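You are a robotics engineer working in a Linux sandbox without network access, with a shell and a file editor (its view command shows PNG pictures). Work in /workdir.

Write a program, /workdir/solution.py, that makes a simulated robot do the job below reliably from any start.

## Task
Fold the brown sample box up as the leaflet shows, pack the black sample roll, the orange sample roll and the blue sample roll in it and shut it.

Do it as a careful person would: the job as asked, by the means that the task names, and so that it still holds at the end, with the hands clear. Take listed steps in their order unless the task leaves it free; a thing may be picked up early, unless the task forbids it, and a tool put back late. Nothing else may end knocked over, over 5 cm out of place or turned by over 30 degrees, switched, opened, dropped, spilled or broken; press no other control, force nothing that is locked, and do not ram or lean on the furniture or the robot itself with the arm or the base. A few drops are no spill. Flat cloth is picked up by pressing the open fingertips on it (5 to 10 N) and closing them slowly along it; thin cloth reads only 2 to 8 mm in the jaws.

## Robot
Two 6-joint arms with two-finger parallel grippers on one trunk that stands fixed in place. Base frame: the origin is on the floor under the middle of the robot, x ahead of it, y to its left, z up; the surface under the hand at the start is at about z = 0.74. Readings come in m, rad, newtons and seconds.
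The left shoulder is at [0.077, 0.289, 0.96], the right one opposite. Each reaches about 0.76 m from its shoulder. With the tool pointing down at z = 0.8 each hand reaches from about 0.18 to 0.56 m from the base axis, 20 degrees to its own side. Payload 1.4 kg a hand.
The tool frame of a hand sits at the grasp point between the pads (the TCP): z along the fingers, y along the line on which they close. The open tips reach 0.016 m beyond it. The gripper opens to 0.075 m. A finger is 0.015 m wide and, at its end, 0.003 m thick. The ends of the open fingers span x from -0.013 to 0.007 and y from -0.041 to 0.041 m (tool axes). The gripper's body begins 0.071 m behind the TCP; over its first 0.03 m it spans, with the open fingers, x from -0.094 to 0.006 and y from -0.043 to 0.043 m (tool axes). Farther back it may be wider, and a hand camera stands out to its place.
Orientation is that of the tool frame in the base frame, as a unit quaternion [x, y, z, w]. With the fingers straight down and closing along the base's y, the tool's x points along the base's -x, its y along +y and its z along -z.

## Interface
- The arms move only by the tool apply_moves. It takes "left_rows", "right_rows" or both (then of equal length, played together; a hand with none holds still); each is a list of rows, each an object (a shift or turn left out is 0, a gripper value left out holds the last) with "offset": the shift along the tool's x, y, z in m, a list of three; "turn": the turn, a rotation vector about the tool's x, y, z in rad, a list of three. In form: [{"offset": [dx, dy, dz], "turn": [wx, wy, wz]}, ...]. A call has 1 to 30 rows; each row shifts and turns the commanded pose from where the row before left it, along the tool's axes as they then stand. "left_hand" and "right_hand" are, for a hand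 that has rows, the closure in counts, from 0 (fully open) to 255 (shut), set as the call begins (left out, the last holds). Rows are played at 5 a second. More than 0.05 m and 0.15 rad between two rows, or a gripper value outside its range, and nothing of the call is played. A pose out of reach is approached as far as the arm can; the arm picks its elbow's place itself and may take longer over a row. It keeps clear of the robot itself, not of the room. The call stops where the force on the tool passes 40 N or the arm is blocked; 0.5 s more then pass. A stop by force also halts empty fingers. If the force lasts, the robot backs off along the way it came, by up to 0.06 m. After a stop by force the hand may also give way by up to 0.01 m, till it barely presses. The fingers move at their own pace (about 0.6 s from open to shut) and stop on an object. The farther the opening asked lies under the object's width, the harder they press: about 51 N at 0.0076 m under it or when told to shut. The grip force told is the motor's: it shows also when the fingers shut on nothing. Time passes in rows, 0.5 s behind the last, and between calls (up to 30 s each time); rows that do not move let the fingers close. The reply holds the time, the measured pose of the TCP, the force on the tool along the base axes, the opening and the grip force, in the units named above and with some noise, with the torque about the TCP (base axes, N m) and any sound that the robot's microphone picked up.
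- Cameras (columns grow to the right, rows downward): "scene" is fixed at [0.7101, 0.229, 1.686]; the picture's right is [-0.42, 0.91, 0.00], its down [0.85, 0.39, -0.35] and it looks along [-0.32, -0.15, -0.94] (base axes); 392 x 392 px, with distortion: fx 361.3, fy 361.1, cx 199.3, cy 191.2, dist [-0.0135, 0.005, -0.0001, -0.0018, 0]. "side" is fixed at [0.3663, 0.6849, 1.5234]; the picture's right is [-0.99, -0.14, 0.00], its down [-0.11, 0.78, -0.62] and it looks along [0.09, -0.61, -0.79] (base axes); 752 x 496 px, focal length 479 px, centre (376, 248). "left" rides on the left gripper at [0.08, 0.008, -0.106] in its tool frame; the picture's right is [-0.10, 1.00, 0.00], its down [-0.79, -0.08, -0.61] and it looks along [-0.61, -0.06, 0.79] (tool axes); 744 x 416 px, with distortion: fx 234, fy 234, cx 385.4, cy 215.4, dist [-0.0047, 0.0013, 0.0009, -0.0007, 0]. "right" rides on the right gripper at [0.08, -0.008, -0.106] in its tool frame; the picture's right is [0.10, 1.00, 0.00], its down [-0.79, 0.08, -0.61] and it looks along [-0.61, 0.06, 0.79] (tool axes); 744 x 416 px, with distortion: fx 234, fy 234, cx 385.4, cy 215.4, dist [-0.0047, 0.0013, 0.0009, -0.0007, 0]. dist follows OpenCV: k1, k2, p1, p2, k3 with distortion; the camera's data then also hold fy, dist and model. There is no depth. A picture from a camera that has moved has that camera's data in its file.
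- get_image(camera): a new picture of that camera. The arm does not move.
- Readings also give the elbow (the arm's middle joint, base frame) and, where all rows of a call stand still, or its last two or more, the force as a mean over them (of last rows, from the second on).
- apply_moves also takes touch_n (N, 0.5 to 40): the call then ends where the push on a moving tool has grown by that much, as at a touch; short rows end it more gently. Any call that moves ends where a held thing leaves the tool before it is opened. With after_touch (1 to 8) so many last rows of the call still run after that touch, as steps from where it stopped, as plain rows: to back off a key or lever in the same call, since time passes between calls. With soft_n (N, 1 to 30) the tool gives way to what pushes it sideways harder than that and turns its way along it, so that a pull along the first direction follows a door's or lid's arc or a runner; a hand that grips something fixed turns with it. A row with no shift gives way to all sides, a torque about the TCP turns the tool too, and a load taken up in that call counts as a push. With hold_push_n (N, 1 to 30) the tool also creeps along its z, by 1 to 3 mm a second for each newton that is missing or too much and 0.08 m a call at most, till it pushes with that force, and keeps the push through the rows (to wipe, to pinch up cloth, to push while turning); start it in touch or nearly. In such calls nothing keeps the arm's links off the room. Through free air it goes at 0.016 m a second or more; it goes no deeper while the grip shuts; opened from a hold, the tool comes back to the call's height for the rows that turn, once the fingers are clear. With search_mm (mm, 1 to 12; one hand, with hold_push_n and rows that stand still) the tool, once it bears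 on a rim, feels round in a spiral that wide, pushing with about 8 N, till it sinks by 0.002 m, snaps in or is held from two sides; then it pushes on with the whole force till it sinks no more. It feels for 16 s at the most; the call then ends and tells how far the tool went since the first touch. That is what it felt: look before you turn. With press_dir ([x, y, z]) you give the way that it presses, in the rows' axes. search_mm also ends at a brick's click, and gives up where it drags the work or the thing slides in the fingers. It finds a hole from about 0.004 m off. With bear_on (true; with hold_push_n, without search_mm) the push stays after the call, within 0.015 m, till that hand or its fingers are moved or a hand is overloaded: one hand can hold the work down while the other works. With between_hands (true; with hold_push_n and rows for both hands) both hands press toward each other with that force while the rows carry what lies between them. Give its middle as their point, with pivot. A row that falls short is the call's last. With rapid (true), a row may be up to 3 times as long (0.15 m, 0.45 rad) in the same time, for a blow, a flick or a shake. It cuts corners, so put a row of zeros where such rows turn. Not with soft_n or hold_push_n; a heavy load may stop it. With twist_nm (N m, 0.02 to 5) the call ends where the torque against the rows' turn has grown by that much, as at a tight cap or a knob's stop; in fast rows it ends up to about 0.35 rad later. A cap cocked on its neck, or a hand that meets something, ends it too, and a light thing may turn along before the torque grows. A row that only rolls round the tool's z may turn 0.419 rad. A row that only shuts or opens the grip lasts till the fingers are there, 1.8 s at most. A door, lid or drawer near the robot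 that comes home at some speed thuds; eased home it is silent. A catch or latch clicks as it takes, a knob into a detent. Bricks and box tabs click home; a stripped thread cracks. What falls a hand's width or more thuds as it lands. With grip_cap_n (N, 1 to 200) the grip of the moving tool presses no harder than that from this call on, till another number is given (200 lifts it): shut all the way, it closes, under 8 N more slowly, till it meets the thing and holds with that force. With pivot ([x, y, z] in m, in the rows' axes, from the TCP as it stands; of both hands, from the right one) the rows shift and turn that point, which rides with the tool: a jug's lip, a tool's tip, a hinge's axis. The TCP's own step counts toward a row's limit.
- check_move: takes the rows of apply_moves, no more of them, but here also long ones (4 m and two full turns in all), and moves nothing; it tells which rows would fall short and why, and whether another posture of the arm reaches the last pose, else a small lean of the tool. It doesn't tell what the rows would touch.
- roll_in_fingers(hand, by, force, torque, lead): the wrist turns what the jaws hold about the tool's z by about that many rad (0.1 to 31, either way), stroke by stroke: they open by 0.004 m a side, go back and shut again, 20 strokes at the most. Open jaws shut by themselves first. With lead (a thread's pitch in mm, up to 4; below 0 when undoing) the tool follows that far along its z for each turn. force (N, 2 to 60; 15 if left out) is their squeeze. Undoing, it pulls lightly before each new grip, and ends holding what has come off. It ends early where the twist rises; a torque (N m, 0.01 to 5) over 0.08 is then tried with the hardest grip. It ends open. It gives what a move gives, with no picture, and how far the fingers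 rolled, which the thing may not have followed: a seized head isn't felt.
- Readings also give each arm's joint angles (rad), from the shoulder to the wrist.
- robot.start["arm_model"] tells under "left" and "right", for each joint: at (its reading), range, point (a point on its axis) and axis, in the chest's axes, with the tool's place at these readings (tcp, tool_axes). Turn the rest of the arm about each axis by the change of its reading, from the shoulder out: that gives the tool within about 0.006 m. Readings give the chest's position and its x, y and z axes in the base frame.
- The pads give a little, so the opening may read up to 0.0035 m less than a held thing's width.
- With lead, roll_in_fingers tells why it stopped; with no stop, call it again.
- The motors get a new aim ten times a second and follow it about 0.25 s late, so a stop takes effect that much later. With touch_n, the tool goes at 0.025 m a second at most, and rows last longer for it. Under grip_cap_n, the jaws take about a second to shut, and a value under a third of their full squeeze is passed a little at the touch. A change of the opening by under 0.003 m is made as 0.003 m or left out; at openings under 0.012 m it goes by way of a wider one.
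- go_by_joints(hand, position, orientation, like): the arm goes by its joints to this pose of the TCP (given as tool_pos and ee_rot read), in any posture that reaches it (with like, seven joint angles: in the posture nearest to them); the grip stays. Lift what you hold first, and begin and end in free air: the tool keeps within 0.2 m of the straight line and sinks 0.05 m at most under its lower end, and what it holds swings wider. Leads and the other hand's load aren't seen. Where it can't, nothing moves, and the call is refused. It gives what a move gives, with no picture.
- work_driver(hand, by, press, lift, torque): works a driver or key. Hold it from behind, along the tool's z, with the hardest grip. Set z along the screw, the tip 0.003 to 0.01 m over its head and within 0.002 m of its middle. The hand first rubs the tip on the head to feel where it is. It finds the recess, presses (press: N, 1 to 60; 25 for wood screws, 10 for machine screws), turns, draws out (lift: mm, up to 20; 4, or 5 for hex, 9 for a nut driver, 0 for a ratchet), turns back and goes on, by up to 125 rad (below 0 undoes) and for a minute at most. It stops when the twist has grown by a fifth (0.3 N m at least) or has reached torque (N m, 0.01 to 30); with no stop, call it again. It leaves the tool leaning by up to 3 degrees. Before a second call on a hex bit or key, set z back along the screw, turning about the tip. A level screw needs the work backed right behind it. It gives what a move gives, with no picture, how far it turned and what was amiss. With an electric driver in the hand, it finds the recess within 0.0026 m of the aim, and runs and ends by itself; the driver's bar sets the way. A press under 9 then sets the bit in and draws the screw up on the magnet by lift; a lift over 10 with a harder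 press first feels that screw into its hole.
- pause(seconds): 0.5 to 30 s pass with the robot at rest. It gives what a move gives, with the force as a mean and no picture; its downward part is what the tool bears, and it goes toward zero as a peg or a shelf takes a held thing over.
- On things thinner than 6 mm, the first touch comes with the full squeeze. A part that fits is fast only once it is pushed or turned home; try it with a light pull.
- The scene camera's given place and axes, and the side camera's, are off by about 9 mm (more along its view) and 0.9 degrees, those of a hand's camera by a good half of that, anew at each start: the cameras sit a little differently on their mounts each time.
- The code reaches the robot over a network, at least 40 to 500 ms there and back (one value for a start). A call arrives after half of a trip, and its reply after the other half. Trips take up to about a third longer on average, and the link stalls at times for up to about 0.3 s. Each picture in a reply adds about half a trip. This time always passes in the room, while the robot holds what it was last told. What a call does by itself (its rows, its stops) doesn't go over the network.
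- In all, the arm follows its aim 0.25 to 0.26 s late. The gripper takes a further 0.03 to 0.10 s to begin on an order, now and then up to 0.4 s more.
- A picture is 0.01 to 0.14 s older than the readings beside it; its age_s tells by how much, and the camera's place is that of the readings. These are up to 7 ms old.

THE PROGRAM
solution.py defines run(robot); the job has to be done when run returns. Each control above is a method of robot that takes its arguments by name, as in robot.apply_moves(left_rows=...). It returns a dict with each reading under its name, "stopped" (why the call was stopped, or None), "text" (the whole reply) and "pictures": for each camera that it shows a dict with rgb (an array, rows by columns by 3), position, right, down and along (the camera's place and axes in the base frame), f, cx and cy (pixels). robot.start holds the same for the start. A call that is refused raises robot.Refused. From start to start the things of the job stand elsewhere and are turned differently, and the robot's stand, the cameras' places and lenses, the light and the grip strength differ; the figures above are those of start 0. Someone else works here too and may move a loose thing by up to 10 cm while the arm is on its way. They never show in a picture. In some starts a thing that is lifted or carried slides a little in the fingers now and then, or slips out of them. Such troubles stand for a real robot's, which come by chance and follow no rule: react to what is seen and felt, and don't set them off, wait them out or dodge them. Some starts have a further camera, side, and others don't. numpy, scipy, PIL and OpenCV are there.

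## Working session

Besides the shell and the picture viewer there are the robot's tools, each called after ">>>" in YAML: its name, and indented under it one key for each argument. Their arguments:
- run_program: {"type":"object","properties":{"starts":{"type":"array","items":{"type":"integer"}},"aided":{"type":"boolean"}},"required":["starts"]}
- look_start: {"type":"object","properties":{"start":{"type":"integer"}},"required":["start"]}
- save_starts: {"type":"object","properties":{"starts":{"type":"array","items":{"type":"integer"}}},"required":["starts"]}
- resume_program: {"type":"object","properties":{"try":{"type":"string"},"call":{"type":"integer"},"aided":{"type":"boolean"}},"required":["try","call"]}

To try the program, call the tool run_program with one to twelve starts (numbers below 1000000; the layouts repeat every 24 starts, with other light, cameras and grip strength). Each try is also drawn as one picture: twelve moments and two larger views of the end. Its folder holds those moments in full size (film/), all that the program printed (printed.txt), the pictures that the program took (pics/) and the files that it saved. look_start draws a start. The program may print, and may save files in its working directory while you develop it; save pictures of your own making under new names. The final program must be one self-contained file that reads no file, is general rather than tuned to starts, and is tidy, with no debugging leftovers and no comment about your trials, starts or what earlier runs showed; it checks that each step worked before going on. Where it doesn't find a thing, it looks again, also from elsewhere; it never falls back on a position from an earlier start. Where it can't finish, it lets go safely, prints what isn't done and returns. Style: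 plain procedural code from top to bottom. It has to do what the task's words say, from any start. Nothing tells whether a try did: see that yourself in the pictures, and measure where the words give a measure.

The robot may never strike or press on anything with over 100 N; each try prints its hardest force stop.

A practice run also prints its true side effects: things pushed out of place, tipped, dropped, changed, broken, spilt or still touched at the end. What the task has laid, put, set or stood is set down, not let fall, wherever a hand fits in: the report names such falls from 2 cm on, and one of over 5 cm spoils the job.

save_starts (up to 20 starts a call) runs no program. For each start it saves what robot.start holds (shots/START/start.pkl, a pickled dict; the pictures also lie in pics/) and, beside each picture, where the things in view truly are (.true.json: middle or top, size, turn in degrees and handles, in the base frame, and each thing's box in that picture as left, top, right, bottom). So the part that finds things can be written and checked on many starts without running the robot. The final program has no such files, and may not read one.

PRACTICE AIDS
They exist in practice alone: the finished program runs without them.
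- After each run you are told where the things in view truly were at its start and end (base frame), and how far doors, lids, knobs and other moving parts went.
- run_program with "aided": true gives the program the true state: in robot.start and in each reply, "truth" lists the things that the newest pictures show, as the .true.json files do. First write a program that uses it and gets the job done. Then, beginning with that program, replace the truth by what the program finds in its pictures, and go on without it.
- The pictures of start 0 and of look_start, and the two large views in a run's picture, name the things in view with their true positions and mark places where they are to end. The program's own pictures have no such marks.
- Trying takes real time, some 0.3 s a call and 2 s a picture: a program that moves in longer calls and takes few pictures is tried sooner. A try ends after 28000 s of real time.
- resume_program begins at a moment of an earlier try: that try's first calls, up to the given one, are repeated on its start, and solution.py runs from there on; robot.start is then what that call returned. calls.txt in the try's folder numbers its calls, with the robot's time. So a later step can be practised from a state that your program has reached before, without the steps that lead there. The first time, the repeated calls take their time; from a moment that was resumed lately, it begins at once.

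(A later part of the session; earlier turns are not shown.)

```bash
cd /workdir; cat src/f_front.py src/g_lid.py
```

```text
# ------------------------------------------------------------------ the front wall

STRIP = ('front wall', 'wall top', 'inner wall')
ROLL_WIDTH, ROLL_AT = 0.05, -0.036
LOCKED, SPRUNG = dict(zip(STRIP, (89, 79, 100))), dict(zip(STRIP, (55, 50, 55)))

# the folds of the strip; the tool's lean; the push along v and z
ROLL_OVER = [(21, 0, 0, 20, 0, 0), (36, 1, 1, 28, 0, 1), (55, 3, 2, 28, 1, 1), (76, 6, 4, 25, 2, 0), (88, 14, 9, 20, 3, -1),
             (89, 35, 12, 14, 3, -3), (89, 55, 12, 8, 2, -5)]


def tipping_ways():
    """Ways to hold a side wall and tip the box forward about its front crease."""
    tips = np.array([spin(X, angle, np.array([0, -0.0866, 0])) for angle in np.linspace(0, 55, 6)])
    grips = wall_grips([(slant, v) for v in (-0.045, -0.033) for slant in (22, 12, 32, 0)])
    return np.concatenate([grips[:, None] @ BACK, tips @ grips[:, None]], 1)


def tip_box():
    """Tip the box onto its front wall: the table bends that wall, which then stays off the table."""
    move_box_for(('right', tipping_ways()))
    tools = tipping_ways()[best_way('right', tipping_ways())[0], 1:]
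    park('left')
    take('right', side_at(tools[0]), tools[0])
    move('right', *[pushing('right', tool, -min(3 + i, 6) * Z) for i, tool in enumerate(tools[1:])], turn_step=0.07)
    wait(8)
    move('right', *[command_for('right', tool) for tool in tools[::-1]])
    expect(10, {'front wall': 28})
    carry_for('right', tools[0], *roll_over_needs())
    let_go('right', tools[0], 0.03)


def roll_over_ways():
    """The finger that is nearer to the lid follows one spot of the inner wall; the other ends outside the front wall."""
    ways = []
    for pitch in (25, 18, 32):
        tools = [tip_at(carried(frame('inner wall', dict(zip(STRIP, folds))), (ROLL_AT, -0.16, 0)),
                        spin(X, lean) @ downward(0, pitch), TIP + Y * (ROLL_WIDTH / 2 + 0.001))
                 for *folds, lean, _, _ in ROLL_OVER]
        pinch, aside = [tip_at((ROLL_AT, -0.0832, z), downward(0, each)) for z, each in ((0.009, pitch), (0.015, 38))]
        start = shift(0, -0.025, 0) @ tools[0]
        ways.append([shift(0.06 * Z) @ start, start, *tools, pinch, aside, shift(0.06 * Z) @ aside])
    return np.array(ways)


def top_press_ways():
    tools = np.array([tip_at((0.064, -0.081, 0.041), downward(yaw, pitch))
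                      for yaw, pitch in ((-70, 0), (-70, -10), (65, -12), (65, -20))])
    return np.stack([tools, shift(0.025, 0.04, 0.05) @ tools, shift(-0.03 * Z) @ tools], 1)


def roll_over_needs():
    ways = roll_over_ways()
    return [('right', ways[:, [1, 3, 5, 7, 9, 10]]), ('left', top_press_ways()), ('left', top_press_ways()[:, :2], ways[0, -2]),
            ('left', floor_holds(0.025))]


def press_wall_top():
    """Press on the wall top, a little farther in or out each time, till the tabs click into their slots."""
    tool, vantage, _ = top_press_ways()[best_way('left', top_press_ways()[:, :2], other_arm('left'))[0]]
    withdraw('left')
    approach('left', vantage, 0)
    for offset in (0, -0.004, 0.004, -0.008, 0.008):
        aim = shift(offset * Y) @ tool
        settle('left', command_for('left', shift(0.014 * Z) @ aim))
        for push in (5, 12, 19, 25):
            move('left', pushing('left', aim, -push * Z), step=0.008)
            if now.clicked or tip_in_box('left')[2] < 0.026:
                break
        move('left', command_for('left', shift(0.02 * Z) @ aim))
        if now.clicked:
            break
    move('left', command_for('left', vantage))


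def push_inner_wall_down(top, bottom):
    """Down from where the finger has got to, no harder than it takes; if the ears are in the way, also backward."""
    top = shift((tip_in_box('right') - carried(top, TIP)) * Y) @ top
    low, high = carried(np.array([bottom, top]), TIP)[:, 2]
    effort, height = 8, tip_in_box('right')[2]
    while effort < 28 and height > low + 0.004:
        tool = blend(bottom, top, np.interp(height - 0.006, (low, high), (0, 1)))
        move('right', pushing('right', tool, [0, min(0.7 * (18 - effort), 1), -min(effort, 18)]), step=0.012)
        before, height = height, tip_in_box('right')[2]
        effort = effort + 3 if height > before - 0.003 else max(effort - 1.5, 6)
    if height > 0.024:
        raise Stuck('the inner wall does not pass the ears')


def roll_front_wall_over():
    """One finger leads the strip up and over the ears, the jaws pinch it shut, and the other hand presses it home."""
    move_box_for(*roll_over_needs())
    way = roll_over_ways()[best_way('right', roll_over_ways())[0]]
    above, start, *tools, pinch, aside, clear = way
    hold_down('left', floor_holds(0.025), way, -25 * Z)
    approach('right', above, ROLL_WIDTH)
    move('right', command_for('right', start), step=0.01)
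    correct('right', command_for('right', start), 4)
    now.clicked = False
    for tool, stage in zip(tools, ROLL_OVER):
        move('right', pushing('right', tool, [0, *stage[-2:]]), step=0.012)
    push_inner_wall_down(tools[-1], pinch)
    move('right', *[command_for('right', pinch)] * 5, **jaws('right', 0))
    if not 0.0065 < opening('right') < 0.013:
        raise Stuck('the pinch did not bring the inner wall to the front wall')
    set_jaws('right', 0, 14)
    move('right', command_for('right', aside))
    expect(3, {**dict.fromkeys(SIDES, 89), **dict.fromkeys(FRONT_EARS, 90), **dict(zip(STRIP, (90, 73, 107)))})
    if not now.clicked:
        press_wall_top()
    expect(3, LOCKED if now.clicked else SPRUNG)
    set_jaws('right', 0.03 if now.clicked else 0.075, rows=3)
    move('right', reading('right'), command_for('right', clear))


def front_wall_holds():
    overlook('left', STRIP[:1])
    if now.clicked and now.folds['front wall'] > 75 or best_match(now.view, now.seen['left'], SPRUNG, LOCKED):
        expect(1, {**dict.fromkeys(SIDES, 89), **dict.fromkeys(FRONT_EARS, 90), **LOCKED})
        return True
    return False


# ------------------------------------------------------------------ the back wall, and the lid's wings and flap

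LID, WINGS = ('back wall', 'lid'), ('right lid wing', 'left lid wing')
NOSE = spin(X, 25, np.array([0, -0.088, 0]))
FLAP_REST = 76, 85
FLAP_GRIPS = grips_on((0, 0.3), -90 + np.array([0, 15, -15, 30, -30]))


def lid_tilt():
    return now.folds['back wall'] + now.folds['lid']


def front_holds():
    tools = np.array([tip_at((u, -0.083, 0.018), downward(yaw, pitch)) for pitch in (15, 0, 28)
                      for u in (0, -0.03) for yaw in (0, 180)])
    return np.stack([tools, tools @ BACK, shift(-0.015 * Z) @ tools, NOSE @ tools], 1)


def hold_front(*needs):
    """Grip the finished front wall, carry the box to where it suits the needs, and press it on the table."""
    if now.hold is None:
        move_box_for(('right', front_holds()))
        park('left')
        tool = front_holds()[best_way('right', front_holds())[0], 0]
        take('right', 'floor', tool)
        now.hold = tool
    needs = (*needs, ('right', np.array([[now.hold, shift(-0.015 * Z) @ now.hold, NOSE @ now.hold]])))
    if better_place(*needs) is not None:
        move('right', command_for('right', now.hold))
        look('right')
        carry_for('right', now.hold, *needs)
    bear_down()


def bear_down():
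    move('right', pushing('right', now.hold, -14 * Z), step=0.012)


def release_front():
    move('right', reading('right'))
    let_go('right', in_box('right'), 0.03)
    now.hold = None


def led(panel, grip, tilts, angles, pulls=0.0):
    """Tool poses that lead a held panel through tilts of the lid and angles of its own, and pull the lid taut."""
    return [shift(0, pull * cos(tilt), pull * sin(tilt))
            @ frame(panel, {**now.folds, 'back wall': tilt - now.folds['lid'], panel: angle}) @ grip
            for tilt, angle, pull in np.broadcast(tilts, angles, pulls)]


def with_ends(tools):
    return [tools[0] @ BACK, *tools, tools[-1] @ BACK]


def swing_ways():
    """A slack lid would bend at its own crease, and not at the back wall's."""
    first = NOSE @ frame('lid flap', {**now.folds, 'lid flap': now.folds['lid flap'] + SLACK})
    tilts, pulls = (45, 58, 70, 83, 97, 80, 62), np.array([5, 10, 14, 14, 14, 10, 3]) / 1000
    return np.array([with_ends([first @ grip, *led('lid flap', grip, tilts, 0, pulls)]) for grip in FLAP_GRIPS])


def raise_back_wall():
    """The right hand tips the box forward, so that the left can take the lid by its flap and swing it up."""
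    hold_front(('left', swing_ways()))
    way = swing_ways()[best_way('left', swing_ways(), other_arm('left'))[0]]
    move('right', *[command_for('right', shift(0.003 * Z) @ blend(now.hold, NOSE @ now.hold, part)) for part in (0, 1)])
    flat, now.box = now.box, now.box @ NOSE
    expect(5, {panel: now.folds[panel] for panel in LID})
    take('left', 'lid flap', inverse(NOSE) @ way[1], 0.04)
    now.seen['left'], now.box = now.seen['left'] @ inverse(NOSE), flat
    move('left', command_for('left', blend(way[1], way[2], 0.5)))
    move('right', command_for('right', now.hold))
    bear_down()
    overbend('left', way, 30, 8)
    expect(8, {'back wall': 36, 'lid': 10, 'lid flap': 0})
    let_go('left', way[-2])


def lid_is_up(tilt):
    overlook('left', LID)
    return lid_tilt() > tilt and now.folds['back wall'] > 28 - 5 * now.attempt


def wing_ways(wing, last):
    su, first = np.sign(PANELS[wing][1][0]), now.folds[wing] + 10
    turns = [*(first + (last - first) * np.array([0, 0.2, 0.4, 0.6, 0.8, 1, 0.8])), rest_after(wing, last)]
    grips = [grips_on((0.094 * su, 0.257), [-90 - su * slant])[int((su > 0) == camera_in)]
             for camera_in, slant in ((True, 20), (True, 10), (True, 30), (True, 0), (False, 35), (False, 48))]
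    return np.array([with_ends(led(wing, grip, lid_tilt() + rise * np.array([0, 0.5, 0.9, 1, 1, 1, 1, 0.6]), turns))
                     for grip in grips for rise in (15, 0, 30)])


def flap_ways(last):
    rest, pulls = rest_after('lid flap', last), np.array([0, 4, 6, 6, 6, 6, 4, 0]) / 1000
    turns = [*np.linspace(now.folds['lid flap'] + SLACK, last, 6), (last + rest) / 2, rest]
    return np.array([with_ends(led('lid flap', grip, [*np.linspace(lid_tilt(), low, 6), low + 5, min(lid_tilt(), low + 15)],
                                   turns, pulls)) for low in (38, 30, 22) for grip in FLAP_GRIPS])


def fold_in_air(panel, ways, last):
    """Take a panel of the raised lid by its faces, turn it well past square and keep it there a while."""
    hold_front(('left', ways[:, ::2]), ('left', ways))
    way = ways[best_way('left', ways, other_arm('left'))[0]]
    take('left', panel, way[1], 0.045)
    overbend('left', way, 30 if last > 125 else 0.5, 8)
    expect(8, {panel: rest_after(panel, last), **{each: now.folds[each] for each in LID}})
    let_go('left', way[-2])


def fold_wings(enough):
    for wing in [wing for wing in WINGS if now.folds[wing] < enough]:
        aim = OVERBENT + 2 + 2 * now.attempt
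        if now.folds[wing] < 40 and rate_places(('left', wing_ways(wing, aim)[:, ::2]), ('right', front_holds())).max() < 0.3:
            fold_in_air(wing, wing_ways(wing, 100), 100)
            overlook('left', WINGS)
        fold_in_air(wing, wing_ways(wing, aim), aim)
        overlook('left', WINGS)


def fold_flap():
    """The flap is left a little short of square: its spring against the front wall is what keeps the lid shut."""
    aim = 52 if now.folds['lid flap'] > FLAP_REST[1] else 135 + 3 * now.attempt
    fold_in_air('lid flap', flap_ways(aim), aim)


# ------------------------------------------------------------------ pushing the lid

LID_PUSHES = [(lean, aside) for lean in (48, 38) for aside in (10, 0, 25)]


def lid_push(first, last, lean, aside):
    """The shut fingers follow one spot on the back of the lid: their poses, and the directions in which they push."""
    tools, pushes = [], []
    for tilt in np.arange(first, last + 1, 3):
        back = min(0.8 * tilt, 86)
        lid = frame('lid', {'back wall': back, 'lid': tilt - back})
        leant = np.interp(tilt, (60, 130), (lean, 22))
        spot = (0, 0.25, -0.002 - 0.04 * max(sin(110 - tilt - leant), 0))
        tools.append(tip_at(carried(lid, spot), spin(-X, leant) @ downward(0, aside)))
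        pushes.append(lid[:3, :3] @ (Z - np.interp(tilt, (60, 100, 140, 175), (0, 0.5, 0.5, 0)) * Y))
    return np.array(tools), np.array(pushes)


def lid_push_ways():
    ways = [lid_push(35, 180, *each)[0][::8] for each in LID_PUSHES]
    return np.array([[shift(0, 0.06, 0.07) @ way[0], shift(0.03 * Y) @ way[0], *way] for way in ways])


def push_lid(last):
    """Push the lid forward, as hard as the hand's lag asks for, till it is there or sticks. The poses so far."""
    tools, pushes = lid_push(min(lid_tilt(), 110), last, *LID_PUSHES[best_way('left', lid_push_ways())[0]])
    approach('left', shift(0, 0.06, 0.07) @ tools[0], 0)
    move('left', command_for('left', shift(0.035 * Y) @ tools[0]))
    tips, done, force, stride, most = carried(tools, TIP), 0, 2, 4, 6
    for _ in tools:
        aim = min(done + stride, len(tools) - 1)
        move('left', pushing('left', tools[aim], force * pushes[aim]), step=0.015)
        before, tip = done, tip_in_box('left')
        done = np.linalg.norm(tips[:aim + stride] - tip, axis=1).argmin()
        if done >= len(tools) - 2 or (force >= most and done <= before):
            break
        force = np.clip(force + np.clip(200 * (tips[aim] - tip) @ pushes[aim], -2, 2), 0, most)
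    return tools[:done + 1]


def leave_lid(tools):
    """Back along the way that the lid was pushed, so that it cannot spring."""
    move('left', *[command_for('left', shift(0.004 * Z) @ tool) for tool in tools[::-3]],
         command_for('left', shift(0, 0.05, 0.05) @ tools[0]), step=0.02)


def stop_ways():
    tools = np.array([tip_at((0, -0.094, 0.014), leaning(yaw, -90 + aside, lean))
                      for lean in (35, 25) for aside in (0, -25, 25) for yaw in (0, 90, 45)])
    return np.stack([tools, shift(0, -0.02, 0.06) @ tools], 1)


def closing_needs():
    return [('left', lid_push_ways()), ('right', stop_ways())]


def bend_lid_up():
    """While the box is still held, bend the lid well forward, so that it will stand up out of the way."""
    hold_front(*closing_needs(), *[('right', packing_ways(slot)) for slot in SLOTS])
    tools = push_lid(124)
    wait(30)
    leave_lid(tools)
    expect(8, {'back wall': 47, 'lid': 13})


def tuck_flap(stop):
    """The flap stands on the front wall: push it in, ever harder, till the lid sinks under the left hand."""
    settle('right', command_for('right', shift(0, -0.003, 0.036) @ stop), 4)
    ready, inward = now.command['right'], now.box[:3, 1]
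    height = tip_in_box('left')[2]
    for push in range(0, 23, 2):
        move('right', loaded('right', shift(0.012 * inward) @ ready, push * inward), step=0.008)
        if tip_in_box('left')[2] < height - 0.007:
            break
    move('right', ready)


def shut_lid():
    """The right fingers keep the box from sliding while the left hand pushes the lid over and down."""
    if better_place(*closing_needs()) is not None:
        hold_front(*closing_needs())
        release_front()
    stop, above = stop_ways()[best_way('right', stop_ways())[0]]
    approach('right', above, 0)
    settle('right', command_for('right', stop), 4)
    tools = push_lid(180)
    if tip_in_box('left')[2] < 0.08:
        if tip_in_box('left')[2] > 0.05:
            tuck_flap(stop)
        down = shift(0, 0, 0.038 - carried(tools[-1], TIP)[2]) @ tools[-1]
        move('left', pushing('left', down, -6 * Z), step=0.008)
        wait(30)
        if tip_in_box('left')[2] < 0.047:
            move('left', command_for('left', down), command_for('left', shift(0.03 * Z) @ down), step=0.003)
            tools = tools[len(tools) // 3:]
    leave_lid(tools)
    move('right', command_for('right', above))


def lid_is_shut():
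    """First from afar, since the lid may have sprung up; then from near by."""
    for hand in SIGN:
        park(hand)
    best_match(picture('scene'), now.box, *[dict(zip(LID, folds)) for folds in ((88, 90), (54, 57), (52, 38), (42, 18))])
    overlook('left', LID)
    return lid_tilt() > 171
```

```bash
cd /workdir; cat src/h_rolls.py src/i_run.py src/z_dev.py exp/i2.py
```

```text
# ------------------------------------------------------------------ the rolls

SLOTS = ((0, 0.035), (0.035, -0.03), (-0.035, -0.03))
ASIDE = grid(np.arange(0.28, 0.6, 0.02), (-0.32, -0.34, -0.36), [TABLE])
AROUND = grid(np.arange(-0.05, 0.051, 0.003), np.arange(-0.05, 0.051, 0.003), [0])


def roll_grips(pitches, yaws=(0, 20, -20, 40, -40, 60, -60, 90, -90)):
    """Ways to grip a roll, about its foot: at it and above it."""
    tools = np.array([tip_at((0.008 + pitch / 1e4) * Z, downward(yaw, pitch)) for pitch in pitches for yaw in yaws])
    return np.stack([tools, shift(0.07 * Z) @ tools], 1)


def rate_grips(ways, spots):
    return rate('right', np.array([shift(spot) for spot in spots]), ways)


def locate_roll(roll):
    """Find a roll on the table: from above it, or else with the right hand's camera from several places."""
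    park('right')
    for camera, y in (('scene', None), ('right', None), ('right', -0.25), ('right', -0.05)):
        if y:
            travel('right', shift(0.38, y, 0.93) @ downward(0), 0.9)
        spot, like = find_roll(picture(camera), roll, CELLS[now.inside.ravel() > 0])
        if like > 0.62:
            now.rolls[roll] = spot
            return
    raise Stuck(f'no camera shows the {roll} roll')


def see_roll(roll, spot):
    view = picture('right')
    spot, like = find_roll(view, roll, spot + AROUND)
    if like < 0.4:
        raise Stuck(f'the {roll} roll is not where it should be')
    return shift(fit_roll(view, roll, spot))


def pick_roll(roll, ways, later=0.5):
    """Grip the roll by the way that suits best, now and later. Gives that grip, and the roll's foot as the hand saw it."""
    spot = now.rolls[roll]
    others = [other + ROLL_RADIUS * CIRCLE + z * Z for name, other in now.rolls.items() if name != roll for z in (0.01, 0.025)]
    gaps = clearance(shift(spot) @ ways[:, 0], 0.075, np.vstack([*others, carried(now.box, surface(now.folds)) - 0.006 * Z]))
    suits = np.minimum(rate_grips(ways, [spot])[0], later)
    suits += (suits > 0.05) * (1 + np.minimum(gaps, 0.008).clip(-0.01) / 0.015) - rank(ways)
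    grip, above = ways[suits.argmax()]
    set_jaws('right', 0.075, rows=1)
    travel('right', command_for('right', above, shift(spot)))
    first = see_roll(roll, spot)
    settle('right', command_for('right', shift(0.03 * Z) @ grip, first))
    foot = see_roll(roll, first[:3, 3])
    if np.linalg.norm((foot - first)[:2, 3]) > 0.015:
        raise Stuck(f'the {roll} roll has moved')
    correct('right', command_for('right', grip, foot), 4)
    set_jaws('right', 0, 15, 6)
    if not holds_roll('right'):
        raise Stuck(f'the fingers missed the {roll} roll')
    return grip, foot


def set_roll_down(tool):
    """Lower the held roll till it bears on what is under it, open the jaws a little and rise."""
    correct('right', shift(0.012 * Z) @ tool, 4)
    move('right', loaded('right', shift(-0.014 * Z) @ now.command['right'], -3 * Z), step=0.008)
    move('right', reading('right'))
    set_jaws('right', 0.066)
    withdraw('right')


def set_aside(roll):
    """Carry a roll, low over the table, to a free spot on the right where the hand can take it upright."""
    ways, spot = roll_grips((0, 15, 28, 38, 44, 50)), now.rolls[roll]
    free = [(on_map(now.inside, ASIDE) - 0.04) / 0.03, (apart(ASIDE) - 0.05) / 0.03,
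            rate_grips(roll_grips((0, 15)), ASIDE).max(1) - 0.2,
            *[(np.linalg.norm(ASIDE - other, axis=1) - 0.075) / 0.03 for name, other in now.rolls.items() if name != roll]]
    free = np.minimum(np.min(free, 0), 0.4)
    grip, foot = pick_roll(roll, ways, np.minimum(rate_grips(ways, ASIDE), free[:, None]).max(0))
    worth = np.minimum(rate_grips(np.array([[grip]]), ASIDE)[:, 0], free)
    goal = ASIDE[(worth - 0.5 * np.linalg.norm(ASIDE - spot, axis=1)).argmax()]
    here, there = command_for('right', grip, foot), command_for('right', grip, shift(*goal[:2], foot[2, 3]))
    move('right', shift(0.04 * Z) @ here, shift(0.04 * Z) @ there, step=0.02)
    set_roll_down(there)
    now.rolls[roll] = goal


def easy_to_take(spot):
    return rate_grips(roll_grips((0, 15)), [spot]).max() > 0.2


def clear_rolls():
    for roll, spot in sorted(now.rolls.items(), key=lambda each: each[1][0]):
        if spot[1] > -0.275 or not easy_to_take(spot):
            set_aside(roll)


def rolls_are_clear():
    for roll in ROLLS:
        locate_roll(roll)
    return all(spot[1] < -0.265 for spot in now.rolls.values())


def packing_ways(slot, pitches=(0, 15)):
    return shift(*slot, CARD) @ roll_grips(pitches, (0, 15, -15))


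def pack(roll, slot):
    """Carry a roll low up to the box, lift it just over the front wall and set it down on the floor."""
    if now.hold is not None:
        release_front()
    if better_place(('right', packing_ways(slot))) is not None:
        hold_front(*closing_needs(), ('right', packing_ways(slot)))
        release_front()
    park('left')
    locate_roll(roll)
    if not easy_to_take(now.rolls[roll]):
        set_aside(roll)
    pitch = max((0, 15), key=lambda pitch: min(best_way('right', packing_ways(slot, [pitch]))[1], 0.3,
                                               rate_grips(roll_grips([pitch]), [now.rolls[roll]]).max()))
    tool = packing_ways(slot, [pitch])[best_way('right', packing_ways(slot, [pitch]))[0], 0]
    grip, foot = pick_roll(roll, roll_grips([pitch]))
    now.seen['right'] = shift(0, 0, foot[2, 3] - TABLE) @ now.box
    before = shift(0, -0.15 - slot[1], 0) @ tool
    move('right', command_for('right', shift(0.038 * Z) @ grip, foot), command_for('right', shift(0.035 * Z) @ before), step=0.02)
    look('right', afresh=True)
    correct('right', command_for('right', shift(0.05 * Z) @ before), 4)
    move('right', trailed('right', command_for('right', shift(0.05 * Z) @ tool), 4), step=0.02)
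    look('right')
    correct('right', command_for('right', shift(0.04 * Z) @ tool), 4)
    set_roll_down(command_for('right', tool))


def is_packed(roll):
    overlook('right', ['floor'])
    spots = carried(now.seen['right'], grid(np.arange(-0.056, 0.057, 0.003), np.arange(-0.056, 0.063, 0.003), [CARD]))
    if find_roll(now.view, roll, spots)[1] < 0.4:
        return False
    del now.rolls[roll]
    return True


# ------------------------------------------------------------------ the job

ATTEMPTS = 5


def get_ready(robot):
    """Measure the fingers in their cameras, find the blank and chart the table."""
    now.robot, now.reply = robot, robot.start
    now.command = {hand: reading(hand) for hand in SIGN}
    now.cast, now.seen, now.rolls, now.hold, now.clicked, now.attempt, now.lost = {}, {}, {}, None, False, 0, False
    now.folds, now.doubts = dict.fromkeys(NAMES[1:], 0), dict.fromkeys(NAMES[1:], 0.3)
    now.inside, now.apart, now.scene_fix = np.ones(MAP_SHAPE), np.ones(MAP_SHAPE), np.eye(4)
    views = {camera: view_of(camera, robot.start['pictures'][camera]) for camera in CAMERAS}
    now.tips = {hand: find_tips(hand, views[hand]) for hand in SIGN}
    views = [hide_arms(view, camera) for camera, view in views.items()]
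    now.box = lying_at(place_of(find_box(views[0], ANYWHERE)[0]))
    survey()
    chart_table(align(views + [picture(camera) for camera in CAMERAS]))
    now.doubts = dict.fromkeys(NAMES[1:], 1.5)


def let_all_go():
    """Set down what is held, open the jaws and draw both hands back."""
    now.hold = None
    for hand in SIGN:
        move(hand, reading(hand))
    if holds_roll('right'):
        drop = carried(reading('right') @ shift(now.tips['right']), TIP)[2] - TABLE - 0.008
        move('right', shift(-drop * Z) @ reading('right'), step=0.008)
    for hand in SIGN:
        if reading(hand)[2, 3] < 0.94:
            set_jaws(hand, 0.075 if opening(hand) > 0.012 else 0.025)
            move(hand, reading(hand) @ BACK, shift(0.03 * Z) @ reading(hand) @ BACK, step=0.015)


def carry_out(words, panels, action, check):
    """Do one step and check it. After a mishap: let go, look at everything anew and try again."""
    for now.attempt in range(ATTEMPTS):
        try:
            if now.lost:
                let_all_go()
                expect(30, {panel: now.folds[panel] for panel in panels})
                survey()
                now.lost = False
                if check():
                    return
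            action()
            if check():
                return
            print(f'To {words} did not work at once.')
        except (Stuck, now.robot.Refused) as trouble:
            print(f'Trouble when trying to {words}: {trouble}')
            now.lost = True
    raise Stuck(f'I could not {words}')


def fold_pack_and_shut():
    carry_out('find the rolls', (), lambda: [locate_roll(roll) for roll in ROLLS], lambda: len(now.rolls) == len(ROLLS))
    carry_out('move the rolls out of the way', (), clear_rolls, rolls_are_clear)
    carry_out('fold the side walls up', SIDES + BACK_EARS + FRONT_EARS, fold_sides, lambda: stand('left', SIDES, *SIDES_SQUARE))
    carry_out('fold the back ears in', BACK_EARS, lambda: fold_ears('left', BACK_EARS, 150, 82),
              lambda: stand('right', BACK_EARS, 82))
    carry_out('fold the front ears in', FRONT_EARS, lambda: fold_ears('right', FRONT_EARS, 144, 78),
              lambda: stand('left', FRONT_EARS, 78))
    carry_out('raise the front wall', STRIP, tip_box, lambda: stand('right', STRIP[:1], 20))
    carry_out('roll the inner wall over', STRIP, roll_front_wall_over, front_wall_holds)
    carry_out('raise the back wall', LID, raise_back_wall, lambda: lid_is_up(35))
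    carry_out("fold the lid's wings in", LID + WINGS, lambda: fold_wings(84), lambda: stand('left', WINGS, 84))
    carry_out("fold the lid's flap in", (*LID, 'lid flap'), fold_flap, lambda: stand('left', ['lid flap'], *FLAP_REST))
    carry_out('stand the lid up', LID, bend_lid_up, lambda: lid_is_up(48))
    for roll, slot in zip(ROLLS, SLOTS):
        carry_out(f'pack the {roll} roll', (), lambda: pack(roll, slot), lambda: is_packed(roll))
    carry_out('shut the lid', LID, shut_lid, lid_is_shut)


def run(robot):
    try:
        get_ready(robot)
        fold_pack_and_shut()
    except Stuck as why:
        print(f'The job is not done: {why}, nor any step after that.')
    for _ in range(2):
        try:
            if now.lost or now.hold is not None:
                let_all_go()
            for hand in SIGN:
                park(hand)
            return
        except (Stuck, robot.Refused):
            now.lost = True


# ================= development overlay: only logs
import pickle, base64, time, builtins
np.set_printoptions(precision=3, suppress=True, linewidth=200)
SH={'left side':'LS','right side':'RS','left front ear':'LFE','right front ear':'RFE','left back ear':'LBE','right back ear':'RBE','front wall':'FW','wall top':'WT','inner wall':'IW','back wall':'BW','lid':'LID','lid flap':'FL','left lid wing':'LW','right lid wing':'RW'}
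TR = {}; DRY = False; DEV = SimpleNamespace(step=0, first=0, last=99, tmax=2400, sights=[], fresh=set(), t0=time.process_time())
class Enough(Exception): pass
class Spy:
    def __init__(s, robot, n): s.r = robot; s.n = n; s.start = robot.start; s.Refused = robot.Refused; s.note(robot.start, 'start')
    def note(s, r, name):
        tr = r.get('truth')
        if tr:
            new = {t['name'].replace('brown sample box', '').strip(): t for t in (tr['things'] if isinstance(tr, dict) else tr)}; TR.update(new); DEV.fresh = set(new)
            if 'lid' in new and 'back wall' not in new and '' in new and not new['']['tilt'] > 6: guess_bw()
        with open('log.pkl', 'ab') as f: pickle.dump((s.n, name, {k: v for k, v in r.items() if k not in ('pictures', 'truth')}, dict(getattr(now, 'command', {})), dict(TR)), f)
        ex = [l for l in r['text'].split('\n') if l and not l.startswith(('left_', 'right_', 'chest', 't:', 'stopped')) and 'allow a turn' not in l and 'stops so far' not in l]
        if name not in ('get_image', 'start', 'pause') and (ex or r['stopped']): print('   |', s.n, name[:2], str(r['stopped'] or '')[:80], ' / '.join(ex)[:150])
    def __getattr__(s, name):
        def call(**kw):
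            if now.reply['t'] > DEV.tmax: raise Enough
            s.n += 1; r = getattr(s.r, name)(**kw); s.note(r, name); return r
        return call
def guess_bw():
    p = carried(inverse(tbox()), TR['lid']['pivot']); TR['back wall'] = {'now': float(np.degrees(np.arctan2(p[2] - 0.0015 - 2 * (TR['']['centre'][2] - 0.7415), p[1] - 0.0866)))}; DEV.fresh.add('back wall')
def tfolds(): return {k: TR[k]['now'] if k in TR else 0 for k in SH}
def tbox(): return lying_at([*TR['']['centre'][:2], TR['']['yaw']])
def ints(v): return str(np.round(v).astype(int).tolist()).replace(' ', '')
def state(every=False):
    T = tfolds() if TR else now.folds; s = []
    for k in SH:
        t, e = T[k], now.folds[k]; new = k in DEV.fresh or not TR
        if (every and max(abs(t), abs(e)) > 2.5) or abs(t - DEV.told.get(k, 0)) > 3.5 or (new and abs(t - e) > 5):
            s.append(f'{SH[k]}{t:.0f}' + ('' if new else '?') + (f'/{e:.0f}' if abs(t - e) > 1.5 else '')); DEV.told[k] = t
    return ' '.join(s)
DEV.told = {}
def tell(tag='', hand=None, every=False):
    s = f"{now.robot.n} t{now.reply['t']:.0f} {tag} {state(every)} box{ints(place_of(tbox() if '' in TR else now.box) * [1000, 1000, 1])}"
    if '' in TR: s += (' tilt%d' % TR['']['tilt'] if TR['']['tilt'] > 2 else '') + ' e' + ints((place_of(now.box) - place_of(tbox())) * [1000, 1000, 1])
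    if hand in now.seen: s += f" tip{ints(tip_in_box(hand) * 1000)} w{opening(hand) * 1000:.1f} F{ints(now.box[:3, :3].T @ now.reply[hand + '_contact_force'])}"
    print(s)
def print(*a):
    if DRY: return builtins.print(*a)
    with open('out.txt', 'a') as f: builtins.print(*[round(x, 2) if isinstance(x, float) else x for x in a], file=f)
    if a and isinstance(a[0], str) and a[0].startswith(('The job', 'Trouble', 'To ', 'END')): builtins.print(a[0][:150])
def snapshot(): return {k: v for k, v in vars(now).items() if k not in ('robot', 'reply', 'view')}
def mark(name): pickle.dump((now.robot.n, snapshot(), TR, DEV.step), open(f'state_{name}.pkl', 'wb'))
def traced(name, hand=None):
    f = globals()[name]
    def g(*a, **k):
        r = f(*a, **k); tell(' ' + name + ''.join(' ' + SH.get(x, x) for x in a if isinstance(x, str) and x not in SIGN), a[0] if a and isinstance(a[0], str) and a[0] in SIGN else hand); return r
    globals()[name] = g
_look, _see, _carry_out, _ready, _run, _best, _see_roll, _locate = look, see_box, carry_out, get_ready, run, best_way, see_roll, locate_roll
def see_box(*a):
    r = _see(*a); DEV.sights.append(r[-1]); return r
def look(hand, afresh=False):
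    DEV.sights = []; before = pickle.dumps({k: v for k, v in snapshot().items() if k not in ('inside', 'apart')}); r = _look(hand, afresh)
    with open('looks.pkl', 'ab') as f: pickle.dump((now.robot.n, hand, afresh, before, now.reply | {'pictures': None, 'truth': None}, dict(TR), set(DEV.fresh), r, dict(now.folds), now.seen[hand], DEV.sights), f)
    if not r or max(DEV.sights) < 0.7: tell(f'  LOOK {r} q{np.round(DEV.sights, 2).tolist()}', hand)
    return r
def best_way(hand, ways, near=None):
    r = _best(hand, ways, near); import sys; who = sys._getframe(1).f_code.co_name
    if r[1] < 0.15 and who[0] != '<' and who != 'best_ear_way': print('   poor way', who, hand, r[0], round(r[1], 2))
    return r
def roll_error(roll, spot): return ints((spot - TR[roll + ' sample roll']['centre'] + 0.0125 * Z) * 1000) if roll + ' sample roll' in TR else ''
def see_roll(roll, spot):
    r = _see_roll(roll, spot); print('  see_roll', now.robot.n, roll, ints(r[:3, 3] * 1000), 'e', roll_error(roll, r[:3, 3])); return r
def locate_roll(roll):
    _locate(roll); print('  locate', roll, ints(now.rolls[roll] * 1000), 'e', roll_error(roll, now.rolls[roll]))
def carry_out(words, *a):
    DEV.step += 1
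    if DEV.step <= DEV.first: return
    if DEV.step > DEV.last: raise Enough
    _carry_out(words, *a); tell(f'== {DEV.step} {words} a{now.attempt} cpu{time.process_time() - DEV.t0:.0f}:', every=True); mark(DEV.step)
def get_ready(robot):
    if not STATE:
        now.reply = robot.start; _ready(Spy(robot, 0)); return tell('ready')
    n, st, tr, DEV.first = pickle.loads(base64.b64decode(STATE)); now.scene_fix = np.eye(4); vars(now).update(st); TR.update(tr); DEV.told = tfolds()
    now.reply = robot.start; now.robot = Spy(robot, n)
    if 'left_tool_pos' not in now.reply: now.reply = now.robot.r.pause(seconds=0.5)
def run(robot):
    try: _run(robot)
    except Enough: pass
    print(f"END step {DEV.step} t{now.reply['t']:.0f} " + state(True))
for n in 'drag_to hold_down take carry_for overbend let_go nudge_blank heave_blank overlook survey press_wall_top pick_roll set_roll_down push_lid leave_lid tuck_flap let_all_go'.split():
    traced(n, {'nudge_blank': 'left', 'heave_blank': 'left', 'push_lid': 'left', 'tuck_flap': 'left', 'press_wall_top': 'right', 'pick_roll': 'right'}.get(n))
ATTEMPTS = 3; DEV.tmax = 1650
```

```bash
cd /workdir; cat tools/lg.py; for s in 11 2 16; do echo == $s; awk '/== 14/{f=1} f' runs/069_start$s/out.txt | head -14 | cut -c1-200; done; echo; grep -n "== 5" -A12 runs/069_start18/out.txt | cut -c1-200
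```

```text
exec(open('/workdir/tools/N.py').read())
now.inside=now.apart=np.ones(MAP_SHAPE)
h=sys.argv[4] if len(sys.argv)>4 else 'left'; W=sys.argv[5].split(',') if len(sys.argv)>5 else SH.values()
d=rundir(int(sys.argv[1].split(":")[0]),"start"+sys.argv[1].split(":")[1] if ":" in sys.argv[1] else "")
L={}
try:
    with open(d+'/looks.pkl','rb') as f:
        while True:
            x=pickle.load(f); L[x[0]]=x
except (EOFError,FileNotFoundError): pass
i=lambda v:str(np.round(v).astype(int).tolist()).replace(' ','')
S=None; tips=np.zeros(3)
for n,name,r,c,TR in readlog(d):
    if n in L and L[n][1]==h: S=L[n][9]; tips=pickle.loads(L[n][3])['tips'][h]
    if int(sys.argv[2])<=n<=int(sys.argv[3]):
        if n in L and L[n][1]==h: E=inverse(tbox(TR))@S; print(n,'look: seen-true',i(E[:3,3]*1000),i(np.degrees(Rotation.from_matrix(E[:3,:3]).as_rotvec())),'tips',i(tips*1000),'q%.2f'%max(L[n][10]))
        if 'left_tool_pos' not in r: continue
        now.reply=r; B=tbox(TR); P=S if S is not None else B; T=inverse(P)@reading(h)@shift(tips); C=inverse(P)@c[h]@shift(tips); D=inverse(B)@reading(h)
        print(n,'s',i(carried(T,TIP)*1000),i(ypr(T)),'r',i(carried(D,TIP)*1000),'c',i(carried(C,TIP)*1000),'w%.0f'%(opening(h)*1000),'F',i(B[:3,:3].T@r[h+'_contact_force']),'B',i(place_of(B)*[1000,1000,1]),' '.join(f'{SH[k]}{v:.0f}' for k,v in tfolds(TR).items() if abs(v)>2 and SH[k] in W),(r['stopped'] or '')[:12])
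== 11
675 t1418 == 14 pack the blue roll a0 cpu122: LS90 RS88?/91 LFE90 RFE90? LBE90 RBE89? FW89 WT80/78 IW99 BW43 LID11/9 FL77 LW88 RW87/90 box[428,17,11] e[4,9,-1]
696 t1448  push_lid BW90/46 LID79/10 FL72/77 box[429,8,10] e[-2,10,-1] tip[-3,-34,52] w0.0 F[-1,2,5]
712 t1467  tuck_flap BW89/46 LID80/10 FL93/77 box[434,17,13] e[-7,1,-4] tip[4,-30,54] w0.0 F[0,2,3]
716 t1509  leave_lid BW89/46 LID93/10 FL87/77 box[431,18,13] e[-4,0,-4]
723 t1523  overlook FL87/77 box[431,18,13] e[2,-10,-2] tip[0,40,131] w75.0 F[-1,1,0]
723 t1523 == 15 shut the lid a0 cpu127: LS90 RS89/92 LFE90? RFE90? LBE90 RBE90 FW89? WT80/78 IW99 BW89 LID93/88 FL87/77 LW87/91 RW87 box[431,18,13] e[2,-10,-2]
END step 15 t1529 LS90 RS89?/92 LFE90 RFE90? LBE90 RBE90 FW89 WT80/78 IW99 BW89 LID93/88 FL87/77 LW87/91 RW87?
== 2
632 t1323 == 14 pack the blue roll a0 cpu122: LS90 RS90? LFE90 RFE90? LBE89 RBE89? FW89 WT80/78 IW98/100 BW45 LID13 FL82/84 LW89 RW88 box[400,32,3] e[-5,0,2]
653 t1351  push_lid BW91/46 LID86/14 FL40/83 box[401,25,3] e[15,16,3] tip[-2,-35,53] w0.0 F[2,0,9]
663 t1363  tuck_flap BW88/46 LID95/14 FL-62/83 box[396,59,4] e[20,-18,2] tip[-3,-25,43] w0.0 F[1,2,6]
667 t1404  leave_lid BW56/46 LID60/14 FL-20/83 box[399,52,4] e[17,-11,2]
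674 t1417  overlook FL-20/83 box[399,52,4] e[5,-3,3] tip[-37,43,214] w75.0 F[2,-1,2]
To shut the lid did not work at once.
689 t1443  push_lid BW86/53 LID90/61 FL-21/83 box[403,58,10] e[-7,-8,-4] tip[-11,-24,37] w0.0 F[2,-2,1]
693 t1484  leave_lid BW87/53 LID92/61 FL-21/83 box[405,59,10] e[-9,-9,-4]
700 t1497  overlook FL-20/83 box[405,59,10] e[7,-1,3] tip[-13,24,122] w74.7 F[-2,2,0]
700 t1497 == 15 shut the lid a1 cpu134: LS92 RS92 LFE90? RFE90? LBE89 RBE89 FW89? WT81/78 IW98/100 BW86 LID92 FL-20/83 LW89 RW88 box[405,59,10] e[7,-1,3]
END step 15 t1503 LS92 RS92 LFE90 RFE90? LBE89 RBE89 FW89? WT81/78 IW98?/100 BW86 LID92 FL-20/83 LW89 RW88
== 16
557 t1138 == 14 pack the blue roll a0 cpu88: LS90 RS90?/92 LFE90 RFE90? LBE90 RBE89? FW89 WT80/79 IW98/100 BW45 LID11 FL78 LW90 RW87 box[393,21,3] e[-5,10,2]
566 t1150   LOOK True q[0.7, 0.69, 0.61, 0.66, 0.6]  box[393,21,3] e[-11,2,2] tip[3,243,199] w0.0 F[-1,-1,1]
577 t1164  push_lid BW92/46 LID83/10 FL57/79 box[393,16,4] e[-11,7,1] tip[-1,-37,48] w0.0 F[-3,2,4]
581 t1206  leave_lid BW88/46 LID81/10 FL62/79 box[393,16,4] e[-11,7,1]
588 t1218  overlook LID81/89 FL62/79 box[393,16,4] e[-2,-8,1] tip[-7,49,129] w74.5 F[4,-4,1]
588 t1218 == 15 shut the lid a0 cpu93: LS90 RS90/92 LFE90? RFE90? LBE90 RBE89 FW89? WT80/79 IW98/100 BW88/85 LID81/89 FL62/79 LW90/92 RW87 box[393,16,4] e[-2,-8,1]
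END step 15 t1224 LS90? RS90?/92 LFE90 RFE90 LBE90 RBE89 FW89 WT80/79 IW98/100 BW88/85 LID81/89 FL62/79 LW90/92 RW87?

54:227 t486 == 5 fold the front ears in a0 cpu40: LS87 RS88 LFE86/84 RFE87/85 LBE90 RBE90 box[383,-21,17] e[-7,-4,-2]
55-231 t499   LOOK True q[0.61, 0.35, 0.49, 0.57, 0.56]  box[383,-21,17] e[0,9,1] tip[-97,-32,75] w30.3 F[0,0,1]
56-235 t503   LOOK True q[0.54]  box[383,-21,17] e[-5,8,1] tip[-79,-35,48] w30.3 F[-1,0,1]
57-238 t508  take LS  box[389,-29,18] e[-11,16,0] tip[-79,-44,39] w2.0 F[-4,3,17]
58-242 t526  carry_for FW17/28 box[402,26,9] e[-12,29,1] tip[-81,-53,41] w2.0 F[-1,-3,7]
59-245 t528   LOOK False q[0.48] LS72/86 LBE75/90 FW17/28 box[404,33,10] e[-14,22,0] tip[-84,-32,54] w30.3 F[1,1,-1]
60-245 t528  let_go LS72/86 LBE75/90 FW17/28 box[404,33,10] e[-14,22,0] tip[-84,-32,54] w30.3 F[1,1,-1]
61-249 t538  overlook LBE75/90 box[404,33,10] e[-14,9,2] tip[0,-48,107] w74.5 F[0,0,0]
62-251 t541  overlook LBE75/90 box[404,33,10] e[-9,14,1] tip[-7,-66,105] w74.5 F[1,1,0]
63-To raise the front wall did not work at once.
64-261 t558  take LS LBE75/90 box[403,32,10] e[-12,17,1] tip[-88,-48,16] w2.0 F[0,0,0]
65-265 t577  carry_for LBE75/90 FW28 box[417,89,9] e[-14,16,1] tip[-86,-45,18] w2.0 F[-1,-3,0]
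66-268 t579  let_go LBE75/90 box[417,89,9] e[-14,17,1] tip[-99,-31,48] w30.3 F[-3,-4,1]
```

```bash
cd /workdir; cat tools/dry.py; cat tools/N.py; for d in runs/069_start*; do echo $d $(grep -h "== [356] " $d/out.txt | sed 's/.*: //' | awk '{print $1,$2,"|"}'); done
```

```text
# dry.py START: run solution.py on a kinematic fake robot; the first look uses the saved start pictures
import sys,pickle,os,numpy as np,time,json
os.makedirs('/tmp/dry'+sys.argv[1],exist_ok=True); os.chdir('/tmp/dry'+sys.argv[1]); G={}; exec(open('/workdir/solution.py').read(),G); now=G['now']; R=G['Rotation']
st=pickle.load(open(f'/workdir/shots/{sys.argv[1]}/start.pkl','rb')); st.pop('truth',0)
T={t['name']:t for t in json.load(open(f'/workdir/shots/{sys.argv[1]}/pics/000_scene.true.json'))['things']}
class Fake:
    class Refused(Exception): pass
    def __init__(s):
        s.T={h:G['pose_of'](st[h+'_tool_pos'],R.from_quat(st[h+'_ee_rot']).as_matrix()) for h in G['SIGN']}; s.w={h:.075 for h in s.T}; s.t=0; s.cap=200; s.start=st; s.said={}
    def rep(s,text=''):
        r={'stopped':None,'text':text,'t':s.t}
        for h,T in s.T.items(): r.update({h+'_tool_pos':T[:3,3].copy(),h+'_ee_rot':R.from_matrix(T[:3,:3]).as_quat(),h+'_opening':s.w[h] or (.05 if s.cap==15 and h=='right' else .008),h+'_grasp_force':0 if s.w[h] else 20,h+'_contact_force':np.zeros(3)})
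        return r
    def say(s,what,h,g):
        f=sys._getframe(2); names=[]
        while f: names.append(f.f_code.co_name); f=f.f_back
        names=[n for n in names if n not in ('g','call','play','move','<lambda>')]
        if s.said.get(what,-9)<s.t-3: print('   !!!',what,h,round(g,3),names[:3]); s.said[what]=s.t
    def apply_moves(s,**k):
        s.cap=k.get('grip_cap_n',s.cap); free='travel' in [sys._getframe(i).f_code.co_name for i in range(1,5)]
        for h in s.T:
            if h+'_hand' in k: s.w[h]=.075*(1-k[h+'_hand']/255)
            for row in k.get(h+'_rows',[]):
                s.T[h]=s.T[h]@G['pose_of'](row['offset'],R.from_rotvec(row.get('turn',[0,0,0])).as_matrix()); s.t+=.2
                o=G['OTHER'][h]; g=G['gap_between'](G['posture'](h,s.T[h])[2],G['arm_balls'](o,s.T[o]))
                if g<0: s.say('arms',h,g)
                if free:
                    g=G['clearance'](s.T[h]@G['shift'](now.tips[h]),s.w[h],G['carried'](now.box,G['surface'](now.folds)))
                    if g<.006: s.say('card',h,g)
        s.t+=.8; return s.rep('click' if 'press_wall_top' in [sys._getframe(i).f_code.co_name for i in range(1,6)] else '')
    def pause(s,seconds): s.t+=seconds; return s.rep()
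def look(h,afresh=False): now.seen[h]=now.box; now.view=None; return True
G['look']=look; G['survey']=lambda:None; al=G['align']; G['align']=lambda v:al(v[:3]); G['best_match']=lambda v,b,*c:(now.folds.update(c[-1] if len(c)==2 else c[0]),1)[1]; G['picture']=lambda c:None
G['locate_roll']=lambda r:now.rolls.setdefault(r,np.array([*T[r+' sample roll']['centre'][:2],.74])); G['see_roll']=lambda r,s:G['shift'](s); G['find_roll']=lambda *a:(0,1)
tb=G['tip_in_box']; G['tip_in_box']=lambda h:tb(h)*[1,1,.3 if sys._getframe(1).f_code.co_name in('shut_lid',) else 1]
tell=G['tell']; G['tell']=lambda tag='',h=None,every=False: tell(tag,None,False) if tag.split()[0] in ('==','carry_for','drag_to') or '-v' in sys.argv else None
mv=G['move']
def move(h,*p,**k):
    mv(h,*p,**k)
    if now.command[h] is not p[-1]: print('   !!! short',h,sys._getframe(1).f_code.co_name,sys._getframe(2).f_code.co_name,G['posture'](h,p[-1])[0].round(2),'%.3f'%G['posture'](h,p[-1])[1])
G['move']=move; G['DRY']=True; G['print']=lambda *a:None if 'click' in str(a) else print(*a); G['run'](Fake())
import sys,glob,pickle,json
sys.path.insert(0,'/workdir/tools')
exec(''.join(open(f).read() for f in sorted(glob.glob('/workdir/src/[a-y]_*.py'))))
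np.set_printoptions(precision=3,suppress=True,linewidth=200)
SH={'left side':'LS','right side':'RS','left front ear':'LFE','right front ear':'RFE','left back ear':'LBE','right back ear':'RBE','front wall':'FW','wall top':'WT','inner wall':'IW','back wall':'BW','lid':'LID','lid flap':'FL','left lid wing':'LW','right lid wing':'RW'}
def lying(*p): return lying_at(p)
def yaw_of(T): return place_of(T)[2]
def rundir(n,s=''): return sorted(glob.glob(f'/workdir/runs/{n:03d}_*{s}'))[0]
def readlog(d):
    out=[]
    with open(d+'/log.pkl','rb') as f:
        while True:
            try: out.append(pickle.load(f))
            except EOFError: return out
def ypr(T):
    M=T[:3,:3]*[-1,1,-1]; return np.degrees([np.arctan2(-M[0,1],M[1,1]),-np.arctan2(-M[2,0],M[2,2]),np.arcsin(M[2,1])])
def tbox(TR): return lying(*TR['']['centre'][:2],TR['']['yaw'])
def tfolds(TR): return {k:TR[k]['now'] if k in TR else 0 for k in SH}
def tile(I,c,name='a'):
    while len(I)%c: I.append(0*I[0])
    cv2.imwrite(f'/workdir/v/{name}.png',np.vstack([np.hstack(I[i:i+c]) for i in range(0,len(I),c)]))
def maps(): return {**pickle.load(open('/workdir/tools/maps0.pkl','rb')),**pickle.load(open('/workdir/tools/maps1.pkl','rb'))}
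runs/069_start1
runs/069_start11 LS89 RS81/85 | LS83 RS82 | LS82 RS82 |
runs/069_start14 LS89 RS88 | LS88 RS89 | LS86 RS88 |
runs/069_start16 LS88 RS87 | LS86 RS88 | LS88 RS88 |
runs/069_start18 LS88 RS87 | LS87 RS88 | LS73 RS88 |
runs/069_start19
runs/069_start2 LS89/92 RS89 | LS89 RS89 | LS88 RS89 |
runs/069_start22
runs/069_start4 LS88 RS88 | LS88 RS89 | LS88 RS88 |
runs/069_start6
runs/069_start7 LS87 RS88 | LS86 RS89 | LS86 RS86/88 |
runs/069_start9
```

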